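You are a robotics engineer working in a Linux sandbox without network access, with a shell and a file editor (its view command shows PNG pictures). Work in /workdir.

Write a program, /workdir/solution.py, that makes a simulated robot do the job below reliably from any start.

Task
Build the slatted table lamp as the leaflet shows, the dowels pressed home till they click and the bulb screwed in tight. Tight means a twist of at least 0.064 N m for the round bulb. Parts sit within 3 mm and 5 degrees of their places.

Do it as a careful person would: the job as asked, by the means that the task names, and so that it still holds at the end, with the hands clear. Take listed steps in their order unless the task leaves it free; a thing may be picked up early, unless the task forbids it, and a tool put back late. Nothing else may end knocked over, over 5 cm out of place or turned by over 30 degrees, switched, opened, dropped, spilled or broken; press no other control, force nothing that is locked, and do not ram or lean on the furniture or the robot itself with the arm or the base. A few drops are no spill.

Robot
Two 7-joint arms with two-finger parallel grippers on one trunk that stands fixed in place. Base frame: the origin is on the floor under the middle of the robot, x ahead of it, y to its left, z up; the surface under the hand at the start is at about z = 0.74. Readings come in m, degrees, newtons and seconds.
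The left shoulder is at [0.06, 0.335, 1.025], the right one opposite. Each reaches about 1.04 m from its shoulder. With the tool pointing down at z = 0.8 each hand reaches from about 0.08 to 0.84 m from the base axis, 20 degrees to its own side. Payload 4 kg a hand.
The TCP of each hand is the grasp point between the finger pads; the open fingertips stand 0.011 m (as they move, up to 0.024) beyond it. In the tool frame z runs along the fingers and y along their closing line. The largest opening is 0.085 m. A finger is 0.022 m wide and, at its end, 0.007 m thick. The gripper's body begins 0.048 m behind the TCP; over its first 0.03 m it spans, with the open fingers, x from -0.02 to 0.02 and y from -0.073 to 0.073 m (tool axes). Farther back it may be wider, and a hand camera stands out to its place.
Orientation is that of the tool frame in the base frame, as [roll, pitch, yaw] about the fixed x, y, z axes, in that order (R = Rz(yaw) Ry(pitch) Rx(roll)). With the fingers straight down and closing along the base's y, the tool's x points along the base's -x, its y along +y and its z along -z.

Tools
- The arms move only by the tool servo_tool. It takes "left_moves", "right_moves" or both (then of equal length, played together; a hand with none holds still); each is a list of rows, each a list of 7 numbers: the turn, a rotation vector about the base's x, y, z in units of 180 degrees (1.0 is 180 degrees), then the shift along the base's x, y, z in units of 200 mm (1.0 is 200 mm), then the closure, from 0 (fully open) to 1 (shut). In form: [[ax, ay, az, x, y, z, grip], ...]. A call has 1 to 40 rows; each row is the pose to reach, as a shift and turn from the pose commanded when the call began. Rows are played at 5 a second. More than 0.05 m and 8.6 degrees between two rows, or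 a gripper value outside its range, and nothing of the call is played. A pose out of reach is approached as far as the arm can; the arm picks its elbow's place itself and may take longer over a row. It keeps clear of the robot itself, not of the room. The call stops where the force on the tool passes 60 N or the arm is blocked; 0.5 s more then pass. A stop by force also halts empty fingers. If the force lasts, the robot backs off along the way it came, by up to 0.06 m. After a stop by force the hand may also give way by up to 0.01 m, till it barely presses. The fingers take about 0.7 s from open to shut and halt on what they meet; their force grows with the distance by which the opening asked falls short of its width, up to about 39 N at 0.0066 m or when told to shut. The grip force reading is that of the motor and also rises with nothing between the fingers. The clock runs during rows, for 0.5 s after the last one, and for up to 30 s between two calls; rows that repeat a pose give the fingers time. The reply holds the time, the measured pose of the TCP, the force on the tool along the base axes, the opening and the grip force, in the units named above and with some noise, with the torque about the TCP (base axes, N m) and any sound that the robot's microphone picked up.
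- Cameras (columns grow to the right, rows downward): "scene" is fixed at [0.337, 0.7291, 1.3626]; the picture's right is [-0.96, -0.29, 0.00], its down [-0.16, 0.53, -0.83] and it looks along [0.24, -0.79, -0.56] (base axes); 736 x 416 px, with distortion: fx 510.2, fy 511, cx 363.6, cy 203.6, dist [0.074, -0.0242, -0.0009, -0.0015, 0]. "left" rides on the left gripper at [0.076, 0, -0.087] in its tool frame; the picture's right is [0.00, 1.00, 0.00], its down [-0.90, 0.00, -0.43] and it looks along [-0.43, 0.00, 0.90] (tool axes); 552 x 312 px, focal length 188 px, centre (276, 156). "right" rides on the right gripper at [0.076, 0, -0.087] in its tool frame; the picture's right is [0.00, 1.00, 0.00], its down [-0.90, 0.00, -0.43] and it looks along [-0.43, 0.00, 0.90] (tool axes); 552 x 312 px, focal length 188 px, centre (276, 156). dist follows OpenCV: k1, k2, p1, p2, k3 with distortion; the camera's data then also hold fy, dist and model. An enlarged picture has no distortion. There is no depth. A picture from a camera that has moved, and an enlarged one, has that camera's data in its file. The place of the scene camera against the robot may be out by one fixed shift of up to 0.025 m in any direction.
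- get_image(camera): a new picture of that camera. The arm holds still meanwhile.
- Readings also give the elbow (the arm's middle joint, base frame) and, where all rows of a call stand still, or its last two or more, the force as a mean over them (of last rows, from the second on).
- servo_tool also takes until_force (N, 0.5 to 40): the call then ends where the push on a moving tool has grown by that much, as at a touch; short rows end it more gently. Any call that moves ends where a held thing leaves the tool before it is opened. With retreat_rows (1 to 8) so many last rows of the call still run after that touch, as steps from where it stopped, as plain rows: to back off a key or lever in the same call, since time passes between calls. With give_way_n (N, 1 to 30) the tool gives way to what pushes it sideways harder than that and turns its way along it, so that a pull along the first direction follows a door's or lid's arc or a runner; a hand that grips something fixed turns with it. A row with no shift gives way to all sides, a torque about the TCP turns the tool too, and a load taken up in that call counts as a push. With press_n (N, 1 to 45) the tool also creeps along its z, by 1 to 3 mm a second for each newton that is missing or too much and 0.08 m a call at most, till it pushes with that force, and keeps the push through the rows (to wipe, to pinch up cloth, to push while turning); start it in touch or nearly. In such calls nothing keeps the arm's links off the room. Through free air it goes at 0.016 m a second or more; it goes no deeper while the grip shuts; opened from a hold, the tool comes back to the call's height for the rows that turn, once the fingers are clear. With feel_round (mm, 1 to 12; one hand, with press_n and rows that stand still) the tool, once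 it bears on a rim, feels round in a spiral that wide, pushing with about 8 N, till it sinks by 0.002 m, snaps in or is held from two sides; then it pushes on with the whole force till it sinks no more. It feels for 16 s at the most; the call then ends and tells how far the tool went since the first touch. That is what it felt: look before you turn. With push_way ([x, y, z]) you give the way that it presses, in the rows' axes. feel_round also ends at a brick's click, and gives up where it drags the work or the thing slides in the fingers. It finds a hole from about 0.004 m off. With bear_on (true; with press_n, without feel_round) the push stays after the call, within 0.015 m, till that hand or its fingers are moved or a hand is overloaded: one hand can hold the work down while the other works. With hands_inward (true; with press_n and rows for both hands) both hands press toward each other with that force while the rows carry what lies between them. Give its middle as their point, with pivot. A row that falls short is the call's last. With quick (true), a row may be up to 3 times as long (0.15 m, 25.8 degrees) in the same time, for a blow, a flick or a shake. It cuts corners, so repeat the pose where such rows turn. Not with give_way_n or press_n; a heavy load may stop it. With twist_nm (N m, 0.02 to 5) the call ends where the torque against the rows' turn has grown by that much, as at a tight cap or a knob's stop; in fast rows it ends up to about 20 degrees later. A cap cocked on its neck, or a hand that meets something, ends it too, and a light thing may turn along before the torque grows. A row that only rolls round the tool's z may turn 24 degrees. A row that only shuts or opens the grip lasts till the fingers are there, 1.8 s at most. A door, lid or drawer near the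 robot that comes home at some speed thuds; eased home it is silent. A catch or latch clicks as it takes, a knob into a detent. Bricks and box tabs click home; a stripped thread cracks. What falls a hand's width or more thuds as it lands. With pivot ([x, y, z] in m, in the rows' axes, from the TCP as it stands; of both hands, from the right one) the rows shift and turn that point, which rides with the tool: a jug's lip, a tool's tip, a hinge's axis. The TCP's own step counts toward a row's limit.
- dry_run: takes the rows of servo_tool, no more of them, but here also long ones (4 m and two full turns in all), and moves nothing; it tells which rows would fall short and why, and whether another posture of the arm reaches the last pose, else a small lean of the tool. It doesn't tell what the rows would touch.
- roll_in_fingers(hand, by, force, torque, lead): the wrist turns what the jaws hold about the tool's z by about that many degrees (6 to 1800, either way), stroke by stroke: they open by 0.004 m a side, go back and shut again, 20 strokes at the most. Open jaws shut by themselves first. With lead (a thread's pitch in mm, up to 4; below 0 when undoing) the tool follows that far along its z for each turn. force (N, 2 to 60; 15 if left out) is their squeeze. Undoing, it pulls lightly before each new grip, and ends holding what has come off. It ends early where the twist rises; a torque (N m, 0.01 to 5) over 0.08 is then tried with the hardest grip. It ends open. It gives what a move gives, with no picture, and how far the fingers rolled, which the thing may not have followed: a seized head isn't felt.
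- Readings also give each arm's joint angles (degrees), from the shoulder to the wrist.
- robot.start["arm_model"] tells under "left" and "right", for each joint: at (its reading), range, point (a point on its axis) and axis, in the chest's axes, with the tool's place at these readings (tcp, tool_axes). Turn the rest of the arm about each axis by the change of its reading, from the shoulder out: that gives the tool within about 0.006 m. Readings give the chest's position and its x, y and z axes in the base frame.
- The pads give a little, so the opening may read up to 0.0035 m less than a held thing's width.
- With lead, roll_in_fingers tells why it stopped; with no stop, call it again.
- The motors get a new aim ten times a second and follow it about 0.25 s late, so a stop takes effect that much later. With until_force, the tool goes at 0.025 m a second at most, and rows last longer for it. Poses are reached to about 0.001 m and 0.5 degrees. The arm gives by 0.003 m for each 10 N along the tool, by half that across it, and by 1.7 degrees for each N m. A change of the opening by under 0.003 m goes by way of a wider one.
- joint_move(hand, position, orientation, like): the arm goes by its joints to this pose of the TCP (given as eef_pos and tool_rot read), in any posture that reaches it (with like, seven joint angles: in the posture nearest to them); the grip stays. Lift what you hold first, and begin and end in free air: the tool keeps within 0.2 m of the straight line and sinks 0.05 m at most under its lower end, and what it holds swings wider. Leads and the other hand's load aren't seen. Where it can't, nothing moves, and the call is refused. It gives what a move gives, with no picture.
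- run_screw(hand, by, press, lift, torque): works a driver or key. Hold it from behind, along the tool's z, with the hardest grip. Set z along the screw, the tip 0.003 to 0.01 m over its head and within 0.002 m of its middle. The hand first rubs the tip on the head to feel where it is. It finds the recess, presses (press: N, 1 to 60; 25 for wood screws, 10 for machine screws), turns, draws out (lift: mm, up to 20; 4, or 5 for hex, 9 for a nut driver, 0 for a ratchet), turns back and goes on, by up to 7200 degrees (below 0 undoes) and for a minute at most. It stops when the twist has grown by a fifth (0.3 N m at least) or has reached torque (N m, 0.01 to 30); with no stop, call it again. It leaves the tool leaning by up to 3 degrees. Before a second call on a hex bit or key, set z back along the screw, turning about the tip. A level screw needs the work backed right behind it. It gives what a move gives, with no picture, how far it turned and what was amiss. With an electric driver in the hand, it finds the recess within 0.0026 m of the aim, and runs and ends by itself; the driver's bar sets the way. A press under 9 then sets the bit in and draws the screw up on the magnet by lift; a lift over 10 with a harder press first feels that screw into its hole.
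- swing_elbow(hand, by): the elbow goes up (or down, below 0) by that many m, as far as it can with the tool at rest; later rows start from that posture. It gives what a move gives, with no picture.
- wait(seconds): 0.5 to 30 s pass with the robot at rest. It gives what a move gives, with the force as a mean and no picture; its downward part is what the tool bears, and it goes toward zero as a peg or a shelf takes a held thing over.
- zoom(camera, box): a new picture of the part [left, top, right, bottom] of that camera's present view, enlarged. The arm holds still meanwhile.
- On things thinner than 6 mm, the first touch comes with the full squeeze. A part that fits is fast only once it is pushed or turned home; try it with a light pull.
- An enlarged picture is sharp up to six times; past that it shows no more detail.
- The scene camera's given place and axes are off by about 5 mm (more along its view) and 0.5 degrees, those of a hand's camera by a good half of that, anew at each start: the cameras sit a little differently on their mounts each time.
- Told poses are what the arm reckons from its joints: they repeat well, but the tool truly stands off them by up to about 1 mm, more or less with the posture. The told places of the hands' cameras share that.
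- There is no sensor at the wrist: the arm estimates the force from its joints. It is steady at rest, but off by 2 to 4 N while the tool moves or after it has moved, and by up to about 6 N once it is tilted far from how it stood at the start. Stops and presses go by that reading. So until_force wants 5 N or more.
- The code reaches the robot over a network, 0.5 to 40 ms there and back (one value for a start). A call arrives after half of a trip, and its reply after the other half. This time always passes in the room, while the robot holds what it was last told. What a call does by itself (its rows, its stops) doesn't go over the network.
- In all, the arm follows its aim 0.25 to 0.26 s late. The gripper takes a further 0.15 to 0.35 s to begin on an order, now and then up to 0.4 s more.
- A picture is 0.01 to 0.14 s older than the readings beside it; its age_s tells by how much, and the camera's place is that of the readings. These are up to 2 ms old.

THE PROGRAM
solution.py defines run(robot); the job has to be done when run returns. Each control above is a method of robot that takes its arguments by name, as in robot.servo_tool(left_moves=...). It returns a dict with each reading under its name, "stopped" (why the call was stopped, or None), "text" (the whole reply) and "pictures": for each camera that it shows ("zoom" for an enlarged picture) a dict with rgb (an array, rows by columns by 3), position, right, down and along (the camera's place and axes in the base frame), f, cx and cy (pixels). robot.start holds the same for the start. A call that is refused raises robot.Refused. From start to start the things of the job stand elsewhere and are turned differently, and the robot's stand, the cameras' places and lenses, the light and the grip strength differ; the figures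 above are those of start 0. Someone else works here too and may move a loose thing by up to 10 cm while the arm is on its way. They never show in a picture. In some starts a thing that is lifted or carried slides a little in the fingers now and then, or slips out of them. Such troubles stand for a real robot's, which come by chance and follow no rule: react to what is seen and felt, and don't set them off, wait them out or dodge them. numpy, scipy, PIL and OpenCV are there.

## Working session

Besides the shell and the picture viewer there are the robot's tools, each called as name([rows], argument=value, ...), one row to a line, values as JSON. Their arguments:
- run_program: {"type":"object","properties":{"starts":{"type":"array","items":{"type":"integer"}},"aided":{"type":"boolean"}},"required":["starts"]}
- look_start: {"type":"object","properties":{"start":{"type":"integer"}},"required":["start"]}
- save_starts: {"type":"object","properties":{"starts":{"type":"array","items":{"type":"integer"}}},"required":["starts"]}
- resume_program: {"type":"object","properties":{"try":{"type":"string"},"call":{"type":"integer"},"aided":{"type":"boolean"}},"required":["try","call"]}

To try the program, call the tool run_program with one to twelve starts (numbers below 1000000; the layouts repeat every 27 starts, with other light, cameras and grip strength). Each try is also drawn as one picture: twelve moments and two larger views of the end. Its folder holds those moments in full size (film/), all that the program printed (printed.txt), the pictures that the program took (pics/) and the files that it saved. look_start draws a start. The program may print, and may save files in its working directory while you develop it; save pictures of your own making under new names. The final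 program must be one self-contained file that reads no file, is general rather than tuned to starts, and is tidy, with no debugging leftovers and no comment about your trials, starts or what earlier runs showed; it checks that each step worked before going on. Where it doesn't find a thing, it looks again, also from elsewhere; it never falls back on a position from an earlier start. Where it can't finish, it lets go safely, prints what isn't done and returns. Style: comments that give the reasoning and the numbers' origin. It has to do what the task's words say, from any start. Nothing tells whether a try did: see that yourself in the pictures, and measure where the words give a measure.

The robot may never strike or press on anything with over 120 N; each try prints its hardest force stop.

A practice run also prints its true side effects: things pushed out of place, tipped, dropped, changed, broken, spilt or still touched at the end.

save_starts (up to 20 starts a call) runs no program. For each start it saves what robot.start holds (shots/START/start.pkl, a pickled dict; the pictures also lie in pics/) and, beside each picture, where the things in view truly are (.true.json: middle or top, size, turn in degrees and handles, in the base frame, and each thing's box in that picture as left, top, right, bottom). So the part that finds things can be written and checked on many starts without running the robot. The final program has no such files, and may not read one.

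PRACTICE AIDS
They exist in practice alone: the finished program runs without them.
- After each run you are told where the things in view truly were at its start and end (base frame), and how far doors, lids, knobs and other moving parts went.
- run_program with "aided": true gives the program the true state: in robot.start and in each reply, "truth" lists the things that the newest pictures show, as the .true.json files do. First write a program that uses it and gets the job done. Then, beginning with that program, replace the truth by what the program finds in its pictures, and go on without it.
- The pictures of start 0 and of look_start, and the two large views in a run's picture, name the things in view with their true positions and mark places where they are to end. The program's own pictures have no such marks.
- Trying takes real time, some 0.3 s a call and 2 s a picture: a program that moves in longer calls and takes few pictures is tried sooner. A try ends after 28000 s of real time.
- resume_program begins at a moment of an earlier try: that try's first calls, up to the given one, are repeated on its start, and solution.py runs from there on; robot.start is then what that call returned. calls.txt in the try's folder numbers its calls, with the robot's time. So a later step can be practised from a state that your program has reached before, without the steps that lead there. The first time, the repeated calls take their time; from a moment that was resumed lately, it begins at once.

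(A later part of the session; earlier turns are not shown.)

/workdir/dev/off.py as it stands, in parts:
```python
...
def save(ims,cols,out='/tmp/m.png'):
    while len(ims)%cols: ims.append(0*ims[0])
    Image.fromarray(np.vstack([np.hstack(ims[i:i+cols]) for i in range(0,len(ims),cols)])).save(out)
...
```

View /tmp/m.png

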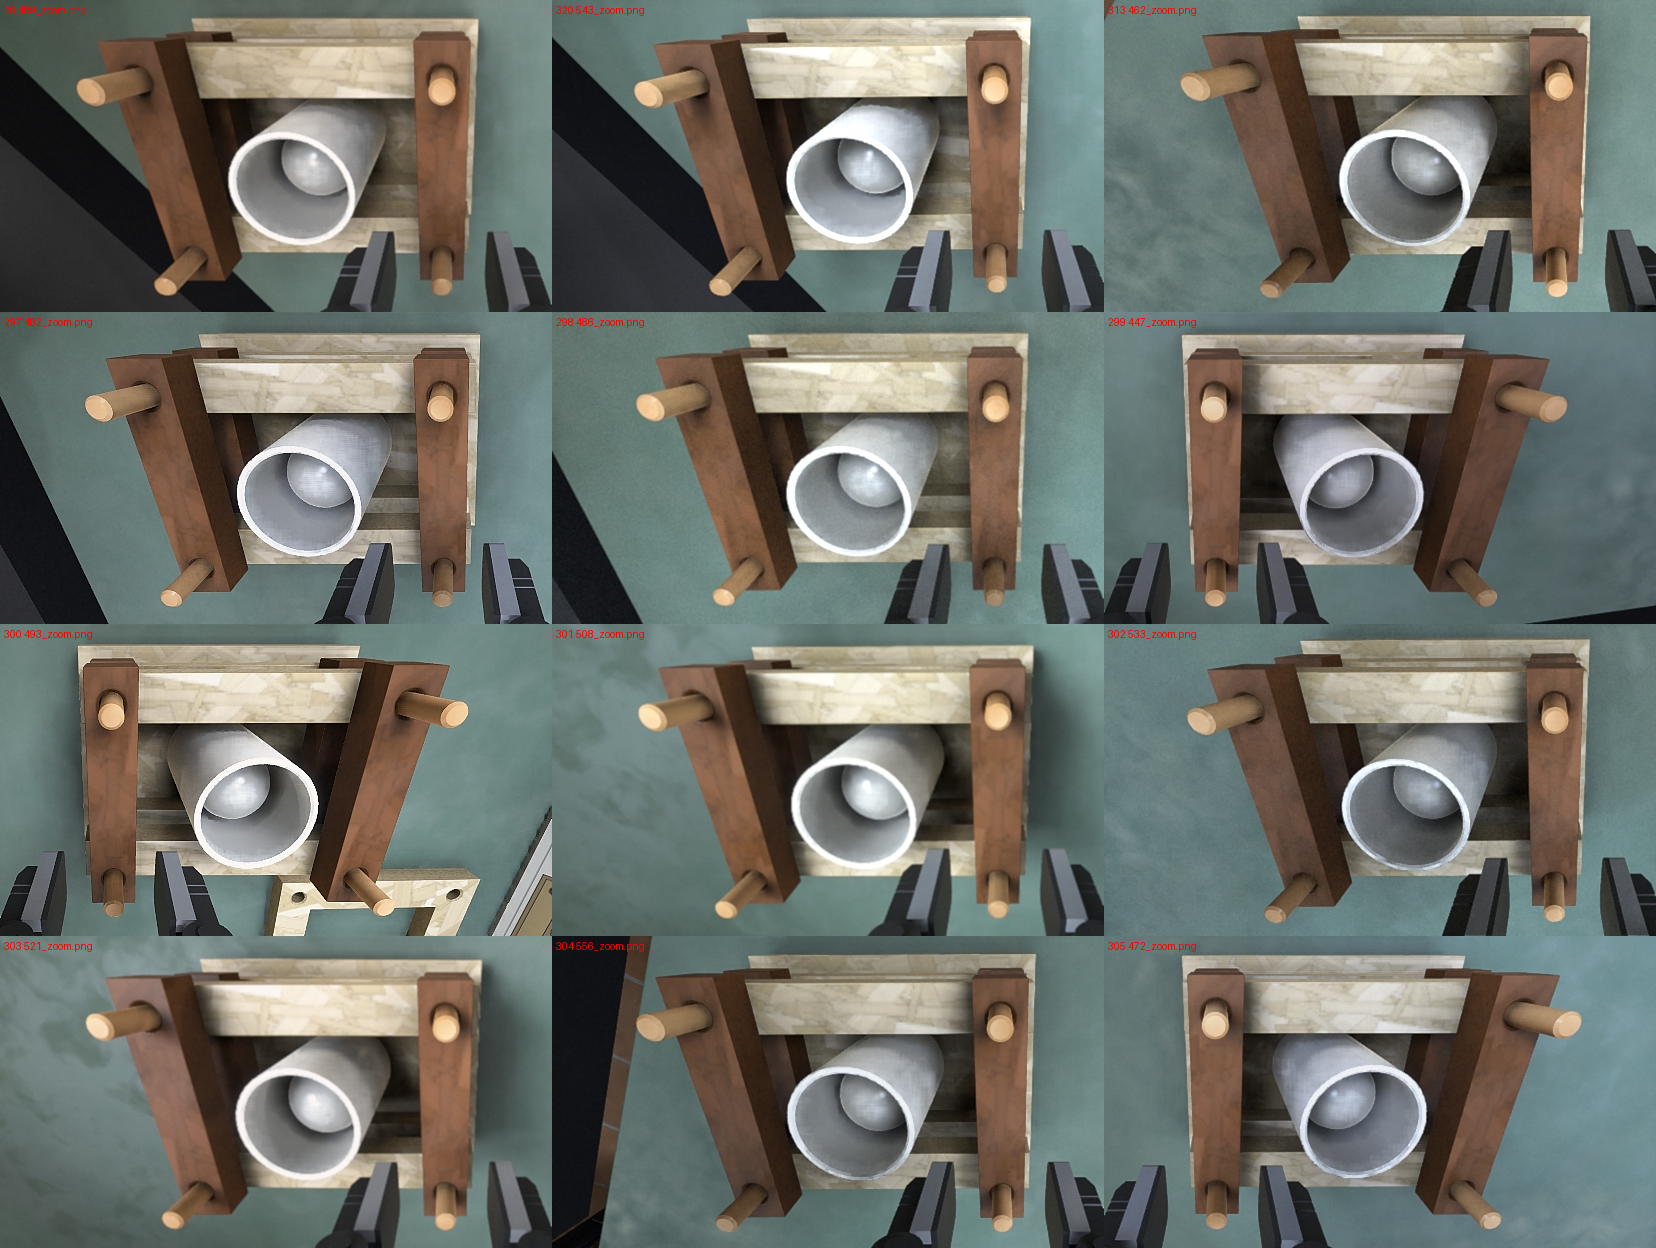

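run_program(starts=[306,307,308,309,310,311,312,314,315,316,317,318])

```text
start 306: the program ran to its end; ended at 961 s after 450 calls; force stops 0; side effects: none; picture: runs/025_start306/film.png
truly, at the start (base frame, m): lamp base middle [0.64, -0.019, 0.768], turned -175.0 degrees; tube shade middle [0.421, 0.014, 0.792], turned -75.0 degrees; long slat middle [0.446, 0.204, 0.751], turned 76.0 degrees; long slat middle [0.549, 0.272, 0.751], turned -123.0 degrees; short slat middle [0.573, -0.188, 0.751], turned -8.0 degrees; short slat middle [0.34, -0.118, 0.751], turned -94.0 degrees; long slat middle [0.684, 0.303, 0.751], turned -113.0 degrees; long slat middle [0.771, -0.033, 0.751], turned -94.0 degrees; short slat middle [0.497, -0.507, 0.751], turned 82.0 degrees; short slat middle [0.507, -0.328, 0.751], turned -124.0 degrees; lamp frame middle [0.72, -0.238, 0.749], turned 93.0 degrees; beech dowel middle [0.77, 0.33, 0.811], turned -180.0 degrees; beech dowel middle [0.77, 0.29, 0.811], turned -180.0 degrees; beech dowel middle [0.77, 0.25, 0.811], turned -180.0 degrees; beech dowel middle [0.77, 0.21, 0.811], turned -180.0 degrees; round bulb middle [0.612, 0.135, 0.776], turned -3.0 degrees
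truly, at the end (base frame, m): lamp base middle [0.561, -0.021, 0.768], turned 166.0 degrees; tube shade middle [0.56, -0.021, 0.818], turned -89.0 degrees; long slat middle [0.572, 0.023, 0.777], turned 166.0 degrees; long slat middle [0.55, -0.066, 0.821], turned 166.0 degrees; short slat middle [0.625, -0.037, 0.799], turned -104.0 degrees; long slat middle [0.572, 0.023, 0.821], turned 166.0 degrees; long slat middle [0.55, -0.066, 0.777], turned 166.0 degrees; short slat middle [0.626, -0.037, 0.843], turned 76.0 degrees; lamp frame middle [0.561, -0.021, 0.863], turned 166.0 degrees; beech dowel middle [0.508, 0.039, 0.815], turned 151.0 degrees; beech dowel middle [0.486, -0.05, 0.815], turned 134.0 degrees; round bulb middle [0.561, -0.021, 0.811], turned 169.0 degrees; regulator bonnet middle [0.63, 0.535, 0.777], turned 180.0 degrees; regulator knob middle [0.63, 0.45, 0.752], turned -180.0 degrees; quick coupler middle [0.725, 0.515, 0.778], turned 180.0 degrees; quick coupler middle [0.725, 0.575, 0.778], turned -180.0 degrees
The lamp is built.

start 307: the program ran to its end; ended at 1042 s after 479 calls; force stops 0; side effects: none; picture: runs/025_start307/film.png
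truly, at the start (base frame, m): lamp base middle [0.712, 0.026, 0.768], turned 2.0 degrees; tube shade middle [0.47, 0.17, 0.792], turned -98.0 degrees; long slat middle [0.41, 0.32, 0.751], turned -79.0 degrees; long slat middle [0.558, 0.225, 0.751], turned -72.0 degrees; short slat middle [0.505, -0.144, 0.751], turned -82.0 degrees; short slat middle [0.419, 0.04, 0.751], turned -89.0 degrees; long slat middle [0.653, 0.231, 0.751], turned -94.0 degrees; long slat middle [0.72, 0.268, 0.751], turned 88.0 degrees; short slat middle [0.54, -0.395, 0.751], turned -158.0 degrees; short slat middle [0.62, -0.103, 0.751], turned -169.0 degrees; lamp frame middle [0.729, -0.324, 0.749], turned -109.0 degrees; beech dowel middle [0.77, 0.33, 0.811], turned 180.0 degrees; beech dowel middle [0.77, 0.29, 0.811], turned 180.0 degrees; beech dowel middle [0.77, 0.25, 0.811], turned 180.0 degrees; beech dowel middle [0.77, 0.21, 0.811], turned 180.0 degrees; round bulb middle [0.686, -0.184, 0.776], turned 92.0 degrees
truly, at the end (base frame, m): lamp base middle [0.44, 0.04, 0.768], turned 0.0 degrees; tube shade middle [0.439, 0.04, 0.818], turned -116.0 degrees; long slat middle [0.44, 0.086, 0.777], turned -1.0 degrees; long slat middle [0.439, -0.005, 0.777], turned 0.0 degrees; short slat middle [0.374, 0.041, 0.799], turned -90.0 degrees; short slat middle [0.373, 0.041, 0.843], turned -90.0 degrees; long slat middle [0.439, -0.005, 0.821], turned 0.0 degrees; long slat middle [0.44, 0.086, 0.821], turned 180.0 degrees; short slat middle [0.505, 0.04, 0.843], turned -90.0 degrees; short slat middle [0.506, 0.04, 0.799], turned -90.0 degrees; lamp frame middle [0.439, 0.041, 0.863], turned 0.0 degrees; beech dowel middle [0.506, 0.086, 0.815], turned 149.0 degrees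; beech dowel middle [0.505, -0.006, 0.815], turned 134.0 degrees; beech dowel middle [0.374, 0.087, 0.815], turned 135.0 degrees; beech dowel middle [0.373, -0.005, 0.815], turned 134.0 degrees; round bulb middle [0.44, 0.04, 0.811], turned -52.0 degrees
The lamp is built.

start 308: the program ran to its end; ended at 989 s after 475 calls; force stops 0; side effects: none; picture: runs/025_start308/film.png
truly, at the start (base frame, m): lamp base middle [0.513, -0.177, 0.768], turned 86.0 degrees; tube shade middle [0.71, -0.125, 0.792], turned -14.0 degrees; long slat middle [0.639, 0.076, 0.751], turned -83.0 degrees; long slat middle [0.45, -0.015, 0.751], turned -176.0 degrees; short slat middle [0.722, -0.215, 0.751], turned -161.0 degrees; short slat middle [0.538, -0.604, 0.751], turned -10.0 degrees; long slat middle [0.368, 0.13, 0.751], turned 142.0 degrees; long slat middle [0.717, 0.138, 0.751], turned -96.0 degrees; short slat middle [0.544, -0.51, 0.751], turned -22.0 degrees; short slat middle [0.367, -0.233, 0.751], turned -117.0 degrees; lamp frame middle [0.735, -0.44, 0.749], turned -92.0 degrees; beech dowel middle [0.77, 0.23, 0.811], turned 180.0 degrees; beech dowel middle [0.77, 0.19, 0.811], turned 180.0 degrees; beech dowel middle [0.77, 0.15, 0.811], turned 180.0 degrees; beech dowel middle [0.77, 0.11, 0.811], turned 180.0 degrees; round bulb middle [0.628, -0.115, 0.776], turned -163.0 degrees
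truly, at the end (base frame, m): lamp base middle [0.5, -0.081, 0.768], turned 105.0 degrees; tube shade middle [0.5, -0.081, 0.818], turned -13.0 degrees; long slat middle [0.544, -0.069, 0.777], turned -75.0 degrees; long slat middle [0.456, -0.093, 0.821], turned 105.0 degrees; short slat middle [0.483, -0.017, 0.799], turned -165.0 degrees; short slat middle [0.483, -0.016, 0.843], turned 15.0 degrees; long slat middle [0.456, -0.093, 0.777], turned 105.0 degrees; long slat middle [0.544, -0.069, 0.821], turned -75.0 degrees; short slat middle [0.518, -0.144, 0.843], turned 15.0 degrees; short slat middle [0.517, -0.144, 0.799], turned -165.0 degrees; lamp frame middle [0.5, -0.08, 0.863], turned -75.0 degrees; beech dowel middle [0.438, -0.029, 0.815], turned 135.0 degrees; beech dowel middle [0.527, -0.005, 0.815], turned 134.0 degrees; beech dowel middle [0.473, -0.156, 0.815], turned 119.0 degrees; beech dowel middle [0.561, -0.132, 0.815], turned 134.0 degrees; round bulb middle [0.5, -0.081, 0.811], turned 21.0 degrees
Trying again: the long slat is not where it was.
The lamp is built.

start 309: the program ran to its end; ended at 966 s after 460 calls; force stops 0; side effects: none; picture: runs/025_start309/film.png
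truly, at the start (base frame, m): lamp base middle [0.598, 0.06, 0.768], turned 5.0 degrees; tube shade middle [0.417, 0.1, 0.792], turned 100.0 degrees; long slat middle [0.521, 0.282, 0.751], turned -87.0 degrees; long slat middle [0.611, 0.275, 0.751], turned 116.0 degrees; short slat middle [0.466, -0.155, 0.751], turned 30.0 degrees; short slat middle [0.608, -0.172, 0.751], turned 166.0 degrees; long slat middle [0.41, 0.224, 0.751], turned 52.0 degrees; long slat middle [0.709, 0.313, 0.751], turned -77.0 degrees; short slat middle [0.44, -0.321, 0.751], turned 39.0 degrees; short slat middle [0.585, -0.346, 0.751], turned -142.0 degrees; lamp frame middle [0.784, -0.383, 0.749], turned 18.0 degrees; beech dowel middle [0.77, 0.33, 0.811], turned 180.0 degrees; beech dowel middle [0.77, 0.29, 0.811], turned 180.0 degrees; beech dowel middle [0.77, 0.25, 0.811], turned 180.0 degrees; beech dowel middle [0.77, 0.21, 0.811], turned 180.0 degrees; round bulb middle [0.768, 0.064, 0.776], turned -19.0 degrees
truly, at the end (base frame, m): lamp base middle [0.56, 0.02, 0.768], turned 0.0 degrees; tube shade middle [0.56, 0.02, 0.818], turned 115.0 degrees; long slat middle [0.56, -0.026, 0.821], turned 0.0 degrees; long slat middle [0.56, 0.066, 0.777], turned 180.0 degrees; short slat middle [0.626, 0.019, 0.799], turned 90.0 degrees; short slat middle [0.494, 0.02, 0.799], turned -90.0 degrees; long slat middle [0.559, -0.026, 0.777], turned 0.0 degrees; long slat middle [0.561, 0.066, 0.821], turned 180.0 degrees; short slat middle [0.494, 0.02, 0.843], turned 90.0 degrees; short slat middle [0.626, 0.02, 0.843], turned -91.0 degrees; lamp frame middle [0.56, 0.02, 0.863], turned -1.0 degrees; beech dowel middle [0.626, 0.065, 0.815], turned 149.0 degrees; beech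 dowel middle [0.626, -0.027, 0.815], turned 149.0 degrees; beech dowel middle [0.494, 0.066, 0.815], turned 149.0 degrees; beech dowel middle [0.494, -0.026, 0.815], turned 134.0 degrees; round bulb middle [0.56, 0.02, 0.811], turned 150.0 degrees
The lamp is built.

start 310: the program ran to its end; ended at 982 s after 465 calls; force stops 0; side effects: none; picture: runs/025_start310/film.png
truly, at the start (base frame, m): lamp base middle [0.448, -0.051, 0.768], turned -14.0 degrees; tube shade middle [0.616, 0.108, 0.792], turned -36.0 degrees; long slat middle [0.646, 0.251, 0.751], turned -85.0 degrees; long slat middle [0.482, 0.376, 0.751], turned 154.0 degrees; short slat middle [0.5, -0.241, 0.751], turned 52.0 degrees; short slat middle [0.753, -0.384, 0.751], turned 106.0 degrees; long slat middle [0.463, 0.201, 0.751], turned 108.0 degrees; long slat middle [0.708, -0.012, 0.751], turned -105.0 degrees; short slat middle [0.629, -0.38, 0.751], turned -2.0 degrees; short slat middle [0.622, -0.12, 0.751], turned 104.0 degrees; lamp frame middle [0.737, -0.21, 0.749], turned 84.0 degrees; beech dowel middle [0.77, 0.33, 0.811], turned 180.0 degrees; beech dowel middle [0.77, 0.29, 0.811], turned 180.0 degrees; beech dowel middle [0.77, 0.25, 0.811], turned 180.0 degrees; beech dowel middle [0.77, 0.21, 0.811], turned 180.0 degrees; round bulb middle [0.616, 0.39, 0.776], turned 122.0 degrees
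truly, at the end (base frame, m): lamp base middle [0.448, -0.051, 0.768], turned -13.0 degrees; tube shade middle [0.447, -0.051, 0.818], turned -48.0 degrees; long slat middle [0.437, -0.095, 0.821], turned -14.0 degrees; long slat middle [0.459, -0.006, 0.821], turned 167.0 degrees; short slat middle [0.512, -0.066, 0.799], turned 77.0 degrees; short slat middle [0.512, -0.066, 0.843], turned 76.0 degrees; long slat middle [0.437, -0.096, 0.777], turned 167.0 degrees; long slat middle [0.459, -0.006, 0.777], turned 167.0 degrees; short slat middle [0.384, -0.035, 0.843], turned 76.0 degrees; short slat middle [0.384, -0.036, 0.799], turned 77.0 degrees; lamp frame middle [0.448, -0.05, 0.863], turned 166.0 degrees; beech dowel middle [0.523, -0.021, 0.815], turned 136.0 degrees; beech dowel middle [0.501, -0.111, 0.815], turned 136.0 degrees; beech dowel middle [0.395, 0.009, 0.815], turned 136.0 degrees; beech dowel middle [0.373, -0.08, 0.815], turned 120.0 degrees; round bulb middle [0.448, -0.051, 0.811], turned -97.0 degrees
Trying again: the long slat slipped out of the fingers.
The lamp is built.

start 311: the program ran to its end; ended at 1159 s after 547 calls; force stops 0; side effects: none; picture: runs/025_start311/film.png
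truly, at the start (base frame, m): lamp base middle [0.633, -0.001, 0.768], turned -89.0 degrees; tube shade middle [0.422, 0.059, 0.792], turned -18.0 degrees; long slat middle [0.457, 0.317, 0.751], turned -88.0 degrees; long slat middle [0.603, 0.389, 0.751], turned -120.0 degrees; short slat middle [0.461, -0.049, 0.751], turned 52.0 degrees; short slat middle [0.522, -0.317, 0.751], turned 27.0 degrees; long slat middle [0.767, 0.027, 0.751], turned -115.0 degrees; long slat middle [0.684, 0.404, 0.751], turned -88.0 degrees; short slat middle [0.49, -0.181, 0.751], turned 126.0 degrees; short slat middle [0.769, -0.302, 0.751], turned 172.0 degrees; lamp frame middle [0.664, -0.187, 0.749], turned 2.0 degrees; beech dowel middle [0.77, 0.38, 0.811], turned 180.0 degrees; beech dowel middle [0.77, 0.34, 0.811], turned 180.0 degrees; beech dowel middle [0.77, 0.3, 0.811], turned 180.0 degrees; beech dowel middle [0.77, 0.26, 0.811], turned 180.0 degrees; round bulb middle [0.675, 0.177, 0.776], turned 19.0 degrees
truly, at the end (base frame, m): lamp base middle [0.56, 0.02, 0.768], turned -90.0 degrees; tube shade middle [0.561, 0.02, 0.818], turned -6.0 degrees; long slat middle [0.607, 0.02, 0.777], turned -90.0 degrees; long slat middle [0.515, 0.02, 0.821], turned 90.0 degrees; short slat middle [0.561, -0.046, 0.843], turned 0.0 degrees; short slat middle [0.561, -0.046, 0.799], turned 0.0 degrees; long slat middle [0.515, 0.02, 0.777], turned -90.0 degrees; long slat middle [0.607, 0.02, 0.821], turned -90.0 degrees; short slat middle [0.561, 0.086, 0.799], turned -180.0 degrees; short slat middle [0.561, 0.086, 0.843], turned -180.0 degrees; lamp frame middle [0.56, 0.02, 0.863], turned -90.0 degrees; beech dowel middle [0.606, 0.086, 0.815], turned 150.0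 degrees; beech dowel middle [0.515, 0.086, 0.815], turned 150.0 degrees; round bulb middle [0.56, 0.02, 0.811], turned -171.0 degrees; regulator bonnet middle [0.63, 0.585, 0.777], turned 180.0 degrees; regulator knob middle [0.63, 0.5, 0.752], turned 180.0 degrees
Trying again: the base is not where it was.
Trying again: the long slat slipped out of the fingers.
Trying again: the long slat slipped out of the fingers.
The lamp is built.

start 312: the program ran to its end; ended at 891 s after 421 calls; force stops 0; side effects: none; picture: runs/025_start312/film.png
truly, at the start (base frame, m): lamp base middle [0.411, -0.061, 0.768], turned 86.0 degrees; tube shade middle [0.61, 0.09, 0.792], turned 141.0 degrees; long slat middle [0.518, 0.243, 0.751], turned -88.0 degrees; long slat middle [0.622, 0.303, 0.751], turned -67.0 degrees; short slat middle [0.454, 0.091, 0.751], turned 166.0 degrees; short slat middle [0.667, -0.488, 0.751], turned -124.0 degrees; long slat middle [0.431, 0.263, 0.751], turned 71.0 degrees; long slat middle [0.71, 0.268, 0.751], turned -98.0 degrees; short slat middle [0.622, -0.118, 0.751], turned 122.0 degrees; short slat middle [0.518, -0.381, 0.751], turned -40.0 degrees; lamp frame middle [0.685, -0.297, 0.749], turned -84.0 degrees; beech dowel middle [0.77, 0.33, 0.811], turned 180.0 degrees; beech dowel middle [0.77, 0.29, 0.811], turned 180.0 degrees; beech dowel middle [0.77, 0.25, 0.811], turned 180.0 degrees; beech dowel middle [0.77, 0.21, 0.811], turned 180.0 degrees; round bulb middle [0.77, 0.043, 0.776], turned -32.0 degrees
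truly, at the end (base frame, m): lamp base middle [0.411, -0.061, 0.768], turned 86.0 degrees; tube shade middle [0.411, -0.061, 0.818], turned 121.0 degrees; long slat middle [0.457, -0.064, 0.777], turned -94.0 degrees; long slat middle [0.457, -0.064, 0.821], turned -94.0 degrees; short slat middle [0.406, -0.127, 0.799], turned 176.0 degrees; short slat middle [0.417, 0.004, 0.843], turned 176.0 degrees; long slat middle [0.365, -0.057, 0.777], turned 86.0 degrees; long slat middle [0.365, -0.058, 0.821], turned -94.0 degrees; short slat middle [0.416, 0.005, 0.799], turned -4.0 degrees; short slat middle [0.406, -0.127, 0.843], turned -4.0 degrees; lamp frame middle [0.411, -0.061, 0.863], turned -95.0 degrees; beech dowel middle [0.37, 0.008, 0.815], turned 130.0 degrees; beech dowel middle [0.462, 0.001, 0.815], turned 131.0 degrees; beech dowel middle [0.36, -0.123, 0.815], turned 115.0 degrees; round bulb middle [0.411, -0.061, 0.811], turned 117.0 degrees; quick coupler middle [0.725, 0.515, 0.778], turned 180.0 degrees
The lamp is built.

start 314: the program ran to its end; ended at 983 s after 454 calls; force stops 0; side effects: none; picture: runs/025_start314/film.png
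truly, at the start (base frame, m): lamp base middle [0.439, -0.03, 0.768], turned 129.0 degrees; tube shade middle [0.639, 0.026, 0.792], turned 130.0 degrees; long slat middle [0.563, 0.299, 0.751], turned 103.0 degrees; long slat middle [0.436, 0.138, 0.751], turned -162.0 degrees; short slat middle [0.432, -0.189, 0.751], turned 178.0 degrees; short slat middle [0.761, -0.11, 0.751], turned 85.0 degrees; long slat middle [0.723, 0.253, 0.751], turned -87.0 degrees; long slat middle [0.907, 0.291, 0.751], turned -10.0 degrees; short slat middle [0.675, -0.487, 0.751], turned -50.0 degrees; short slat middle [0.364, -0.319, 0.751], turned 43.0 degrees; lamp frame middle [0.699, -0.329, 0.749], turned -87.0 degrees; beech dowel middle [0.77, 0.33, 0.811], turned -180.0 degrees; beech dowel middle [0.77, 0.29, 0.811], turned -180.0 degrees; beech dowel middle [0.77, 0.25, 0.811], turned -180.0 degrees; beech dowel middle [0.77, 0.21, 0.811], turned -180.0 degrees; round bulb middle [0.698, 0.119, 0.776], turned -59.0 degrees
truly, at the end (base frame, m): lamp base middle [0.439, -0.021, 0.768], turned 105.0 degrees; tube shade middle [0.439, -0.02, 0.818], turned 114.0 degrees; long slat middle [0.483, -0.009, 0.777], turned 105.0 degrees; long slat middle [0.394, -0.033, 0.777], turned 105.0 degrees; short slat middle [0.422, 0.043, 0.799], turned -165.0 degrees; short slat middle [0.422, 0.043, 0.843], turned 15.0 degrees; long slat middle [0.483, -0.01, 0.821], turned 105.0 degrees; long slat middle [0.395, -0.033, 0.821], turned -75.0 degrees; short slat middle [0.456, -0.085, 0.843], turned 15.0 degrees; short slat middle [0.456, -0.085, 0.799], turned 15.0 degrees; lamp frame middle [0.438, -0.021, 0.863], turned -75.0 degrees; beech dowel middle [0.5, -0.073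, 0.815], turned 135.0 degrees; beech dowel middle [0.411, -0.096, 0.815], turned 119.0 degrees; beech dowel middle [0.466, 0.055, 0.815], turned 149.0 degrees; beech dowel middle [0.378, 0.031, 0.815], turned 134.0 degrees; round bulb middle [0.439, -0.021, 0.811], turned 110.0 degrees
The lamp is built.

start 315: the program ran to its end; ended at 1170 s after 547 calls; force stops 0; side effects: none; picture: runs/025_start315/film.png
truly, at the start (base frame, m): lamp base middle [0.476, -0.123, 0.768], turned 14.0 degrees; tube shade middle [0.622, 0.084, 0.792], turned -85.0 degrees; long slat middle [0.452, 0.06, 0.751], turned 16.0 degrees; long slat middle [0.305, 0.133, 0.751], turned 90.0 degrees; short slat middle [0.726, 0.068, 0.751], turned -38.0 degrees; short slat middle [0.713, -0.128, 0.751], turned 16.0 degrees; long slat middle [0.526, 0.223, 0.751], turned 26.0 degrees; long slat middle [0.674, 0.247, 0.751], turned -98.0 degrees; short slat middle [0.498, -0.3, 0.751], turned -25.0 degrees; short slat middle [0.506, -0.431, 0.751], turned 173.0 degrees; lamp frame middle [0.736, -0.367, 0.749], turned 91.0 degrees; beech dowel middle [0.77, 0.33, 0.811], turned 180.0 degrees; beech dowel middle [0.77, 0.29, 0.811], turned 180.0 degrees; beech dowel middle [0.77, 0.25, 0.811], turned 180.0 degrees; beech dowel middle [0.77, 0.21, 0.811], turned 180.0 degrees; round bulb middle [0.965, 0.362, 0.776], turned 72.0 degrees
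truly, at the end (base frame, m): lamp base middle [0.44, -0.081, 0.768], turned 15.0 degrees; tube shade middle [0.44, -0.081, 0.818], turned -115.0 degrees; long slat middle [0.452, -0.125, 0.777], turned 15.0 degrees; long slat middle [0.428, -0.036, 0.777], turned -165.0 degrees; short slat middle [0.377, -0.097, 0.843], turned -75.0 degrees; short slat middle [0.504, -0.063, 0.799], turned 105.0 degrees; long slat middle [0.453, -0.125, 0.821], turned 15.0 degrees; long slat middle [0.428, -0.036, 0.821], turned 15.0 degrees; short slat middle [0.377, -0.098, 0.799], turned 105.0 degrees; short slat middle [0.504, -0.063, 0.843], turned -75.0 degrees; lamp frame middle [0.442, -0.08, 0.863], turned -165.0 degrees; beech dowel middle [0.493, -0.019, 0.815], turned 135.0 degrees; beech dowel middle [0.516, -0.108, 0.815], turned 133.0 degrees; beech dowel middle [0.365, -0.053, 0.815], turned 120.0 degrees; beech dowel middle [0.389, -0.142, 0.815], turned 120.0 degrees; round bulb middle [0.44, -0.081, 0.811], turned 164.0 degrees
Trying again: the long slat slipped out of the fingers.
Trying again: the short slat slipped out of the fingers.
The lamp is built.

start 316: the program ran to its end; ended at 1150 s after 542 calls; force stops 0; side effects: none; picture: runs/025_start316/film.png
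truly, at the start (base frame, m): lamp base middle [0.561, 0.103, 0.768], turned -100.0 degrees; tube shade middle [0.697, 0.049, 0.792], turned 28.0 degrees; long slat middle [0.541, 0.356, 0.751], turned -105.0 degrees; long slat middle [0.408, 0.267, 0.751], turned 98.0 degrees; short slat middle [0.621, -0.185, 0.751], turned -69.0 degrees; short slat middle [0.383, -0.013, 0.751], turned -80.0 degrees; long slat middle [0.632, 0.344, 0.751], turned -93.0 degrees; long slat middle [0.701, 0.312, 0.751], turned 85.0 degrees; short slat middle [0.495, -0.094, 0.751], turned 96.0 degrees; short slat middle [0.458, -0.282, 0.751], turned -151.0 degrees; lamp frame middle [0.766, -0.354, 0.749], turned -15.0 degrees; beech dowel middle [0.77, 0.38, 0.811], turned 180.0 degrees; beech dowel middle [0.77, 0.34, 0.811], turned 180.0 degrees; beech dowel middle [0.77, 0.3, 0.811], turned 180.0 degrees; beech dowel middle [0.77, 0.26, 0.811], turned 180.0 degrees; round bulb middle [0.89, 0.293, 0.776], turned -50.0 degrees
truly, at the end (base frame, m): lamp base middle [0.52, 0.04, 0.768], turned -90.0 degrees; tube shade middle [0.52, 0.04, 0.818], turned 27.0 degrees; long slat middle [0.474, 0.04, 0.777], turned -90.0 degrees; long slat middle [0.566, 0.04, 0.777], turned 90.0 degrees; short slat middle [0.52, 0.106, 0.799], turned 180.0 degrees; short slat middle [0.52, -0.026, 0.799], turned 180.0 degrees; long slat middle [0.566, 0.04, 0.821], turned -90.0 degrees; long slat middle [0.475, 0.04, 0.821], turned 90.0 degrees; short slat middle [0.521, 0.106, 0.843], turned 0.0 degrees; short slat middle [0.52, -0.025, 0.843], turned 180.0 degrees; lamp frame middle [0.521, 0.041, 0.863], turned -90.0 degrees; beech dowel middle [0.475, 0.106, 0.815], turned 150.0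 degrees; beech dowel middle [0.566, 0.106, 0.815], turned 135.0 degrees; beech dowel middle [0.566, -0.026, 0.815], turned 135.0 degrees; round bulb middle [0.52, 0.04, 0.811], turned 103.0 degrees; regulator bonnet middle [0.63, 0.585, 0.777], turned 180.0 degrees
Trying again: the long slat slipped out of the fingers.
The lamp is built.

start 317: the program ran to its end; ended at 1002 s after 474 calls; force stops 0; side effects: none; picture: runs/025_start317/film.png
truly, at the start (base frame, m): lamp base middle [0.603, 0.062, 0.768], turned -85.0 degrees; tube shade middle [0.424, 0.165, 0.792], turned 21.0 degrees; long slat middle [0.357, 0.316, 0.751], turned 49.0 degrees; long slat middle [0.752, 0.109, 0.751], turned -69.0 degrees; short slat middle [0.673, -0.38, 0.751], turned 156.0 degrees; short slat middle [0.464, 0.024, 0.751], turned 64.0 degrees; long slat middle [0.609, 0.315, 0.751], turned -90.0 degrees; long slat middle [0.534, 0.336, 0.751], turned -115.0 degrees; short slat middle [0.445, -0.203, 0.751], turned 179.0 degrees; short slat middle [0.636, -0.135, 0.751], turned -84.0 degrees; lamp frame middle [0.738, -0.231, 0.749], turned -88.0 degrees; beech dowel middle [0.77, 0.43, 0.811], turned 180.0 degrees; beech dowel middle [0.77, 0.39, 0.811], turned 180.0 degrees; beech dowel middle [0.77, 0.35, 0.811], turned 180.0 degrees; beech dowel middle [0.77, 0.31, 0.811], turned 180.0 degrees; round bulb middle [0.69, 0.235, 0.776], turned -114.0 degrees
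truly, at the end (base frame, m): lamp base middle [0.499, 0.0, 0.768], turned -90.0 degrees; tube shade middle [0.5, 0.001, 0.818], turned 6.0 degrees; long slat middle [0.545, 0.0, 0.821], turned -90.0 degrees; long slat middle [0.453, 0.0, 0.777], turned -90.0 degrees; short slat middle [0.5, -0.065, 0.843], turned -180.0 degrees; short slat middle [0.5, 0.066, 0.843], turned 0.0 degrees; long slat middle [0.545, 0.0, 0.777], turned -90.0 degrees; long slat middle [0.454, 0.0, 0.821], turned 90.0 degrees; short slat middle [0.499, -0.066, 0.799], turned -180.0 degrees; short slat middle [0.5, 0.066, 0.799], turned -180.0 degrees; lamp frame middle [0.499, 0.0, 0.863], turned -90.0 degrees; beech dowel middle [0.546, -0.066, 0.815], turned 120.0 degrees; beech dowel middle [0.454, -0.066, 0.815], turned 121.0 degrees; beech dowel middle [0.545, 0.066, 0.815], turned 135.0 degrees; beech dowel middle [0.453, 0.066, 0.815], turned 150.0 degrees; round bulb middle [0.499, 0.0, 0.811], turned 39.0 degrees
The lamp is built.

start 318: the program ran to its end; ended at 1181 s after 556 calls; force stops 0; side effects: none; picture: runs/025_start318/film.png
truly, at the start (base frame, m): lamp base middle [0.613, 0.056, 0.768], turned -95.0 degrees; tube shade middle [0.753, 0.143, 0.792], turned 148.0 degrees; long slat middle [0.611, 0.236, 0.751], turned 1.0 degrees; long slat middle [0.565, 0.359, 0.751], turned -101.0 degrees; short slat middle [0.537, -0.095, 0.751], turned -25.0 degrees; short slat middle [0.456, -0.349, 0.751], turned -31.0 degrees; long slat middle [0.645, 0.37, 0.751], turned -102.0 degrees; long slat middle [0.464, 0.139, 0.751], turned 78.0 degrees; short slat middle [0.569, -0.192, 0.751], turned -18.0 degrees; short slat middle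 [0.617, -0.392, 0.751], turned -51.0 degrees; lamp frame middle [0.721, -0.19, 0.749], turned -85.0 degrees; beech dowel middle [0.77, 0.43, 0.811], turned -180.0 degrees; beech dowel middle [0.77, 0.39, 0.811], turned -180.0 degrees; beech dowel middle [0.77, 0.35, 0.811], turned -180.0 degrees; beech dowel middle [0.77, 0.31, 0.811], turned -180.0 degrees; round bulb middle [0.725, -0.029, 0.776], turned -91.0 degrees
truly, at the end (base frame, m): lamp base middle [0.561, 0.0, 0.768], turned -120.0 degrees; tube shade middle [0.56, 0.0, 0.818], turned 133.0 degrees; long slat middle [0.521, 0.023, 0.777], turned -120.0 degrees; long slat middle [0.601, -0.023, 0.821], turned 60.0 degrees; short slat middle [0.529, -0.058, 0.843], turned -30.0 degrees; short slat middle [0.594, 0.057, 0.799], turned -30.0 degrees; long slat middle [0.521, 0.023, 0.821], turned -120.0 degrees; long slat middle [0.6, -0.023, 0.777], turned 60.0 degrees; short slat middle [0.528, -0.057, 0.799], turned -30.0 degrees; short slat middle [0.594, 0.058, 0.843], turned -30.0 degrees; lamp frame middle [0.562, 0.0, 0.863], turned -120.0 degrees; beech dowel middle [0.554, 0.08, 0.815], turned 135.0 degrees; beech dowel middle [0.634, 0.034, 0.815], turned 135.0 degrees; beech dowel middle [0.488, -0.034, 0.815], turned 120.0 degrees; beech dowel middle [0.568, -0.08, 0.815], turned 135.0 degrees; round bulb middle [0.561, 0.0, 0.811], turned 109.0 degrees
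Trying again: the short slat slipped out of the fingers.
Trying again: the base is not where it was.
Trying again: the long slat slipped out of the fingers.
Trying again: the long slat slipped out of the fingers.
The lamp is built.
```

```bash
cd /workdir && python3 - <<'EOF'
import glob, os
from PIL import Image, ImageDraw
starts=[306,307,308,309,310,311,312,314,315,316,317,318]
W,H=414,234
M=Image.new('RGB',(4*W,6*H))
for i,s in enumerate(starts):
    fs=sorted(glob.glob(f'runs/025_start{s}/pics/*.png'))
    wide=[k for k,f in enumerate(fs) if 'zoom' not in f]
    for j,f in enumerate((fs[wide[-1]-1], fs[-1])):
        im=Image.open(f).convert('RGB').resize((W,H))
        ImageDraw.Draw(im).text((4,4),f'{s} {os.path.basename(f)}',fill=(255,0,0))
        k=2*i+j
        M.paste(im,((k%4)*W,(k//4)*H))
M.save('/tmp/m.png')
# offsets of the frame and shade (the parts with the most play) from the base's centre, from the end listings
import numpy as np
base={299:(.451,.009),315:(.44,-.081),302:(.54,-.02),320:(.4,-.1),313:(.428,-.125),316:(.52,.04)}
frame={299:(.452,.01),315:(.442,-.08),302:(.541,-.021),320:(.399,-.099),313:(.427,-.124),316:(.521,.041)}
print({s: round(1000*float(np.hypot(*np.subtract(base[s],frame[s]))),1) for s in base})
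EOF
cat runs/024_start*/printed.txt runs/025_start*/printed.txt | sort | uniq -c | sort -rn; echo; grep -l slipped runs/02[45]_start*/printed.txt | wc -l; grep -l "not where\|moved\|missed" runs/02[45]_start*/printed.txt | wc -l; cmp runs/025_start318/solution.py solution.py && echo same; grep -c "DEV HOOKS" solution.py; grep -niE "#.*(trial|start [0-9]|earlier run|debug|todo)" solution.py; sed -n 1,30p solution.py
```

```text
{299: 1.4, 315: 2.2, 302: 1.4, 320: 1.4, 313: 1.4, 316: 1.4}
     24 The lamp is built.
      7 Trying again: the long slat slipped out of the fingers.
      4 Trying again: the short slat slipped out of the fingers.
      2 Trying again: the tube shade is not where it was.
      2 Trying again: the long slat is not where it was.
      2 Trying again: the base is not where it was.
      1 Trying again: the short slat is not where it was.
      1 Trying again: the fingers missed the long slat.
      1 Trying again: something has been moved.

6
8
same
0
1510:            # The fingers, up to 13 mm from their middle, start 6 mm from the part's rear end.
"""Builds the slatted table lamp: base, four dowels, bulb, tube shade, eight slats, top frame.

Everything is found with the hand cameras, by laying a model of each part on the edges seen.
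Each camera is first calibrated on the lamp's base, which is then moved to where both arms reach
it. A part is measured again just before it is gripped, and once more in the hand together with
the lamp, so that the camera's errors cancel. It is lowered by feel, and the step counts as done
only when the part is seen, heard or felt to be home. Whatever slips or is moved is looked for,
set right and tried again.

Lengths are in metres and angles in degrees, unless a comment says mm.
"""
from collections import namedtuple
from contextlib import suppress
from functools import cached_property, lru_cache
from itertools import chain, combinations, islice, product

import cv2
import numpy as np
from numpy.linalg import inv, norm
from scipy.optimize import least_squares
from scipy.spatial import ConvexHull, cKDTree
from scipy.spatial.transform import Rotation

MM = 0.001
X, Y, UP = np.eye(3)
TABLE = 0.74                                # height of the table top
WORK_AREA = ((0.26, 1.02), (-0.74, 0.62))   # the part of the table that the arms can serve


# ---------------------------------------------------------------- poses (4 x 4 matrices)
```

View /tmp/m.png

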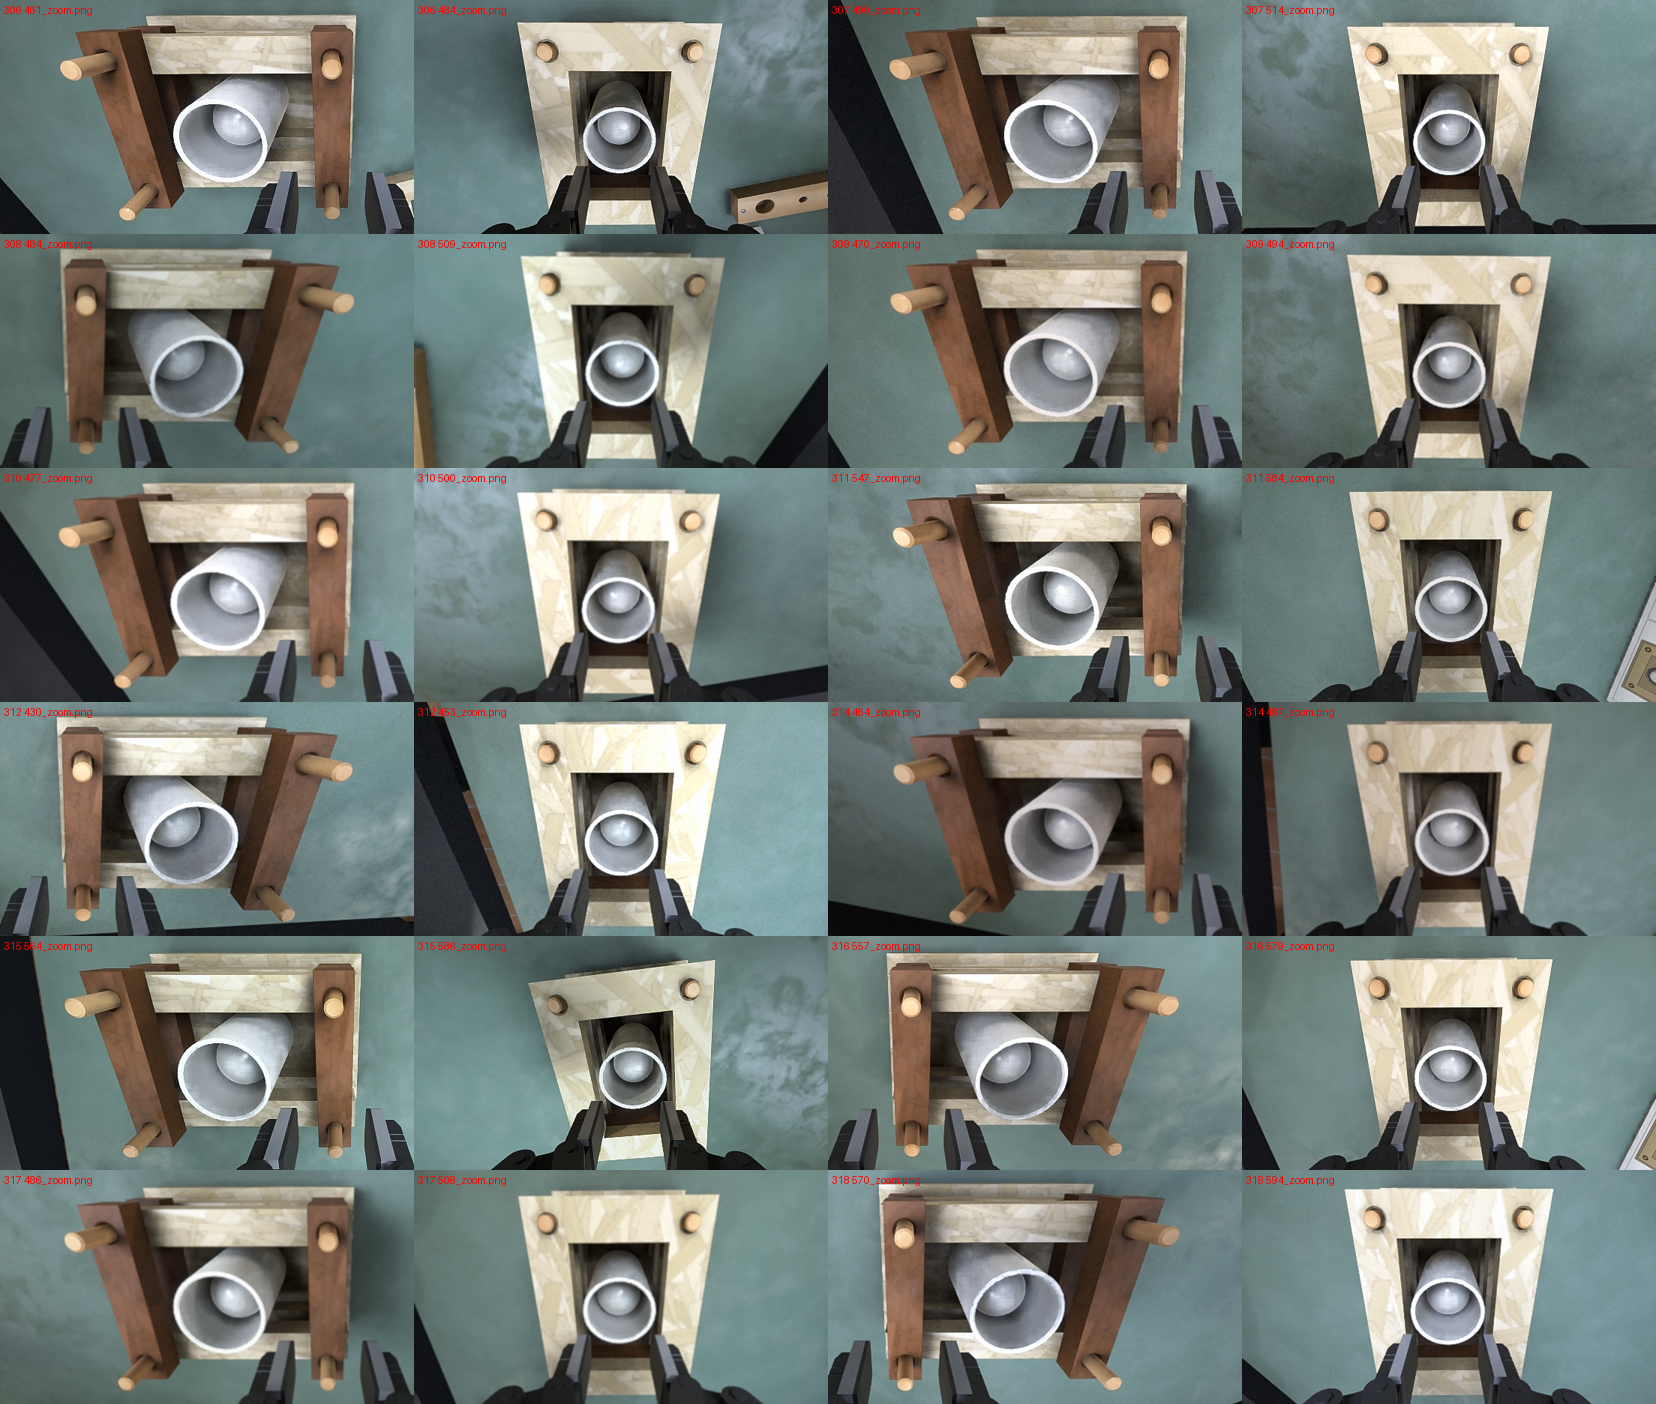

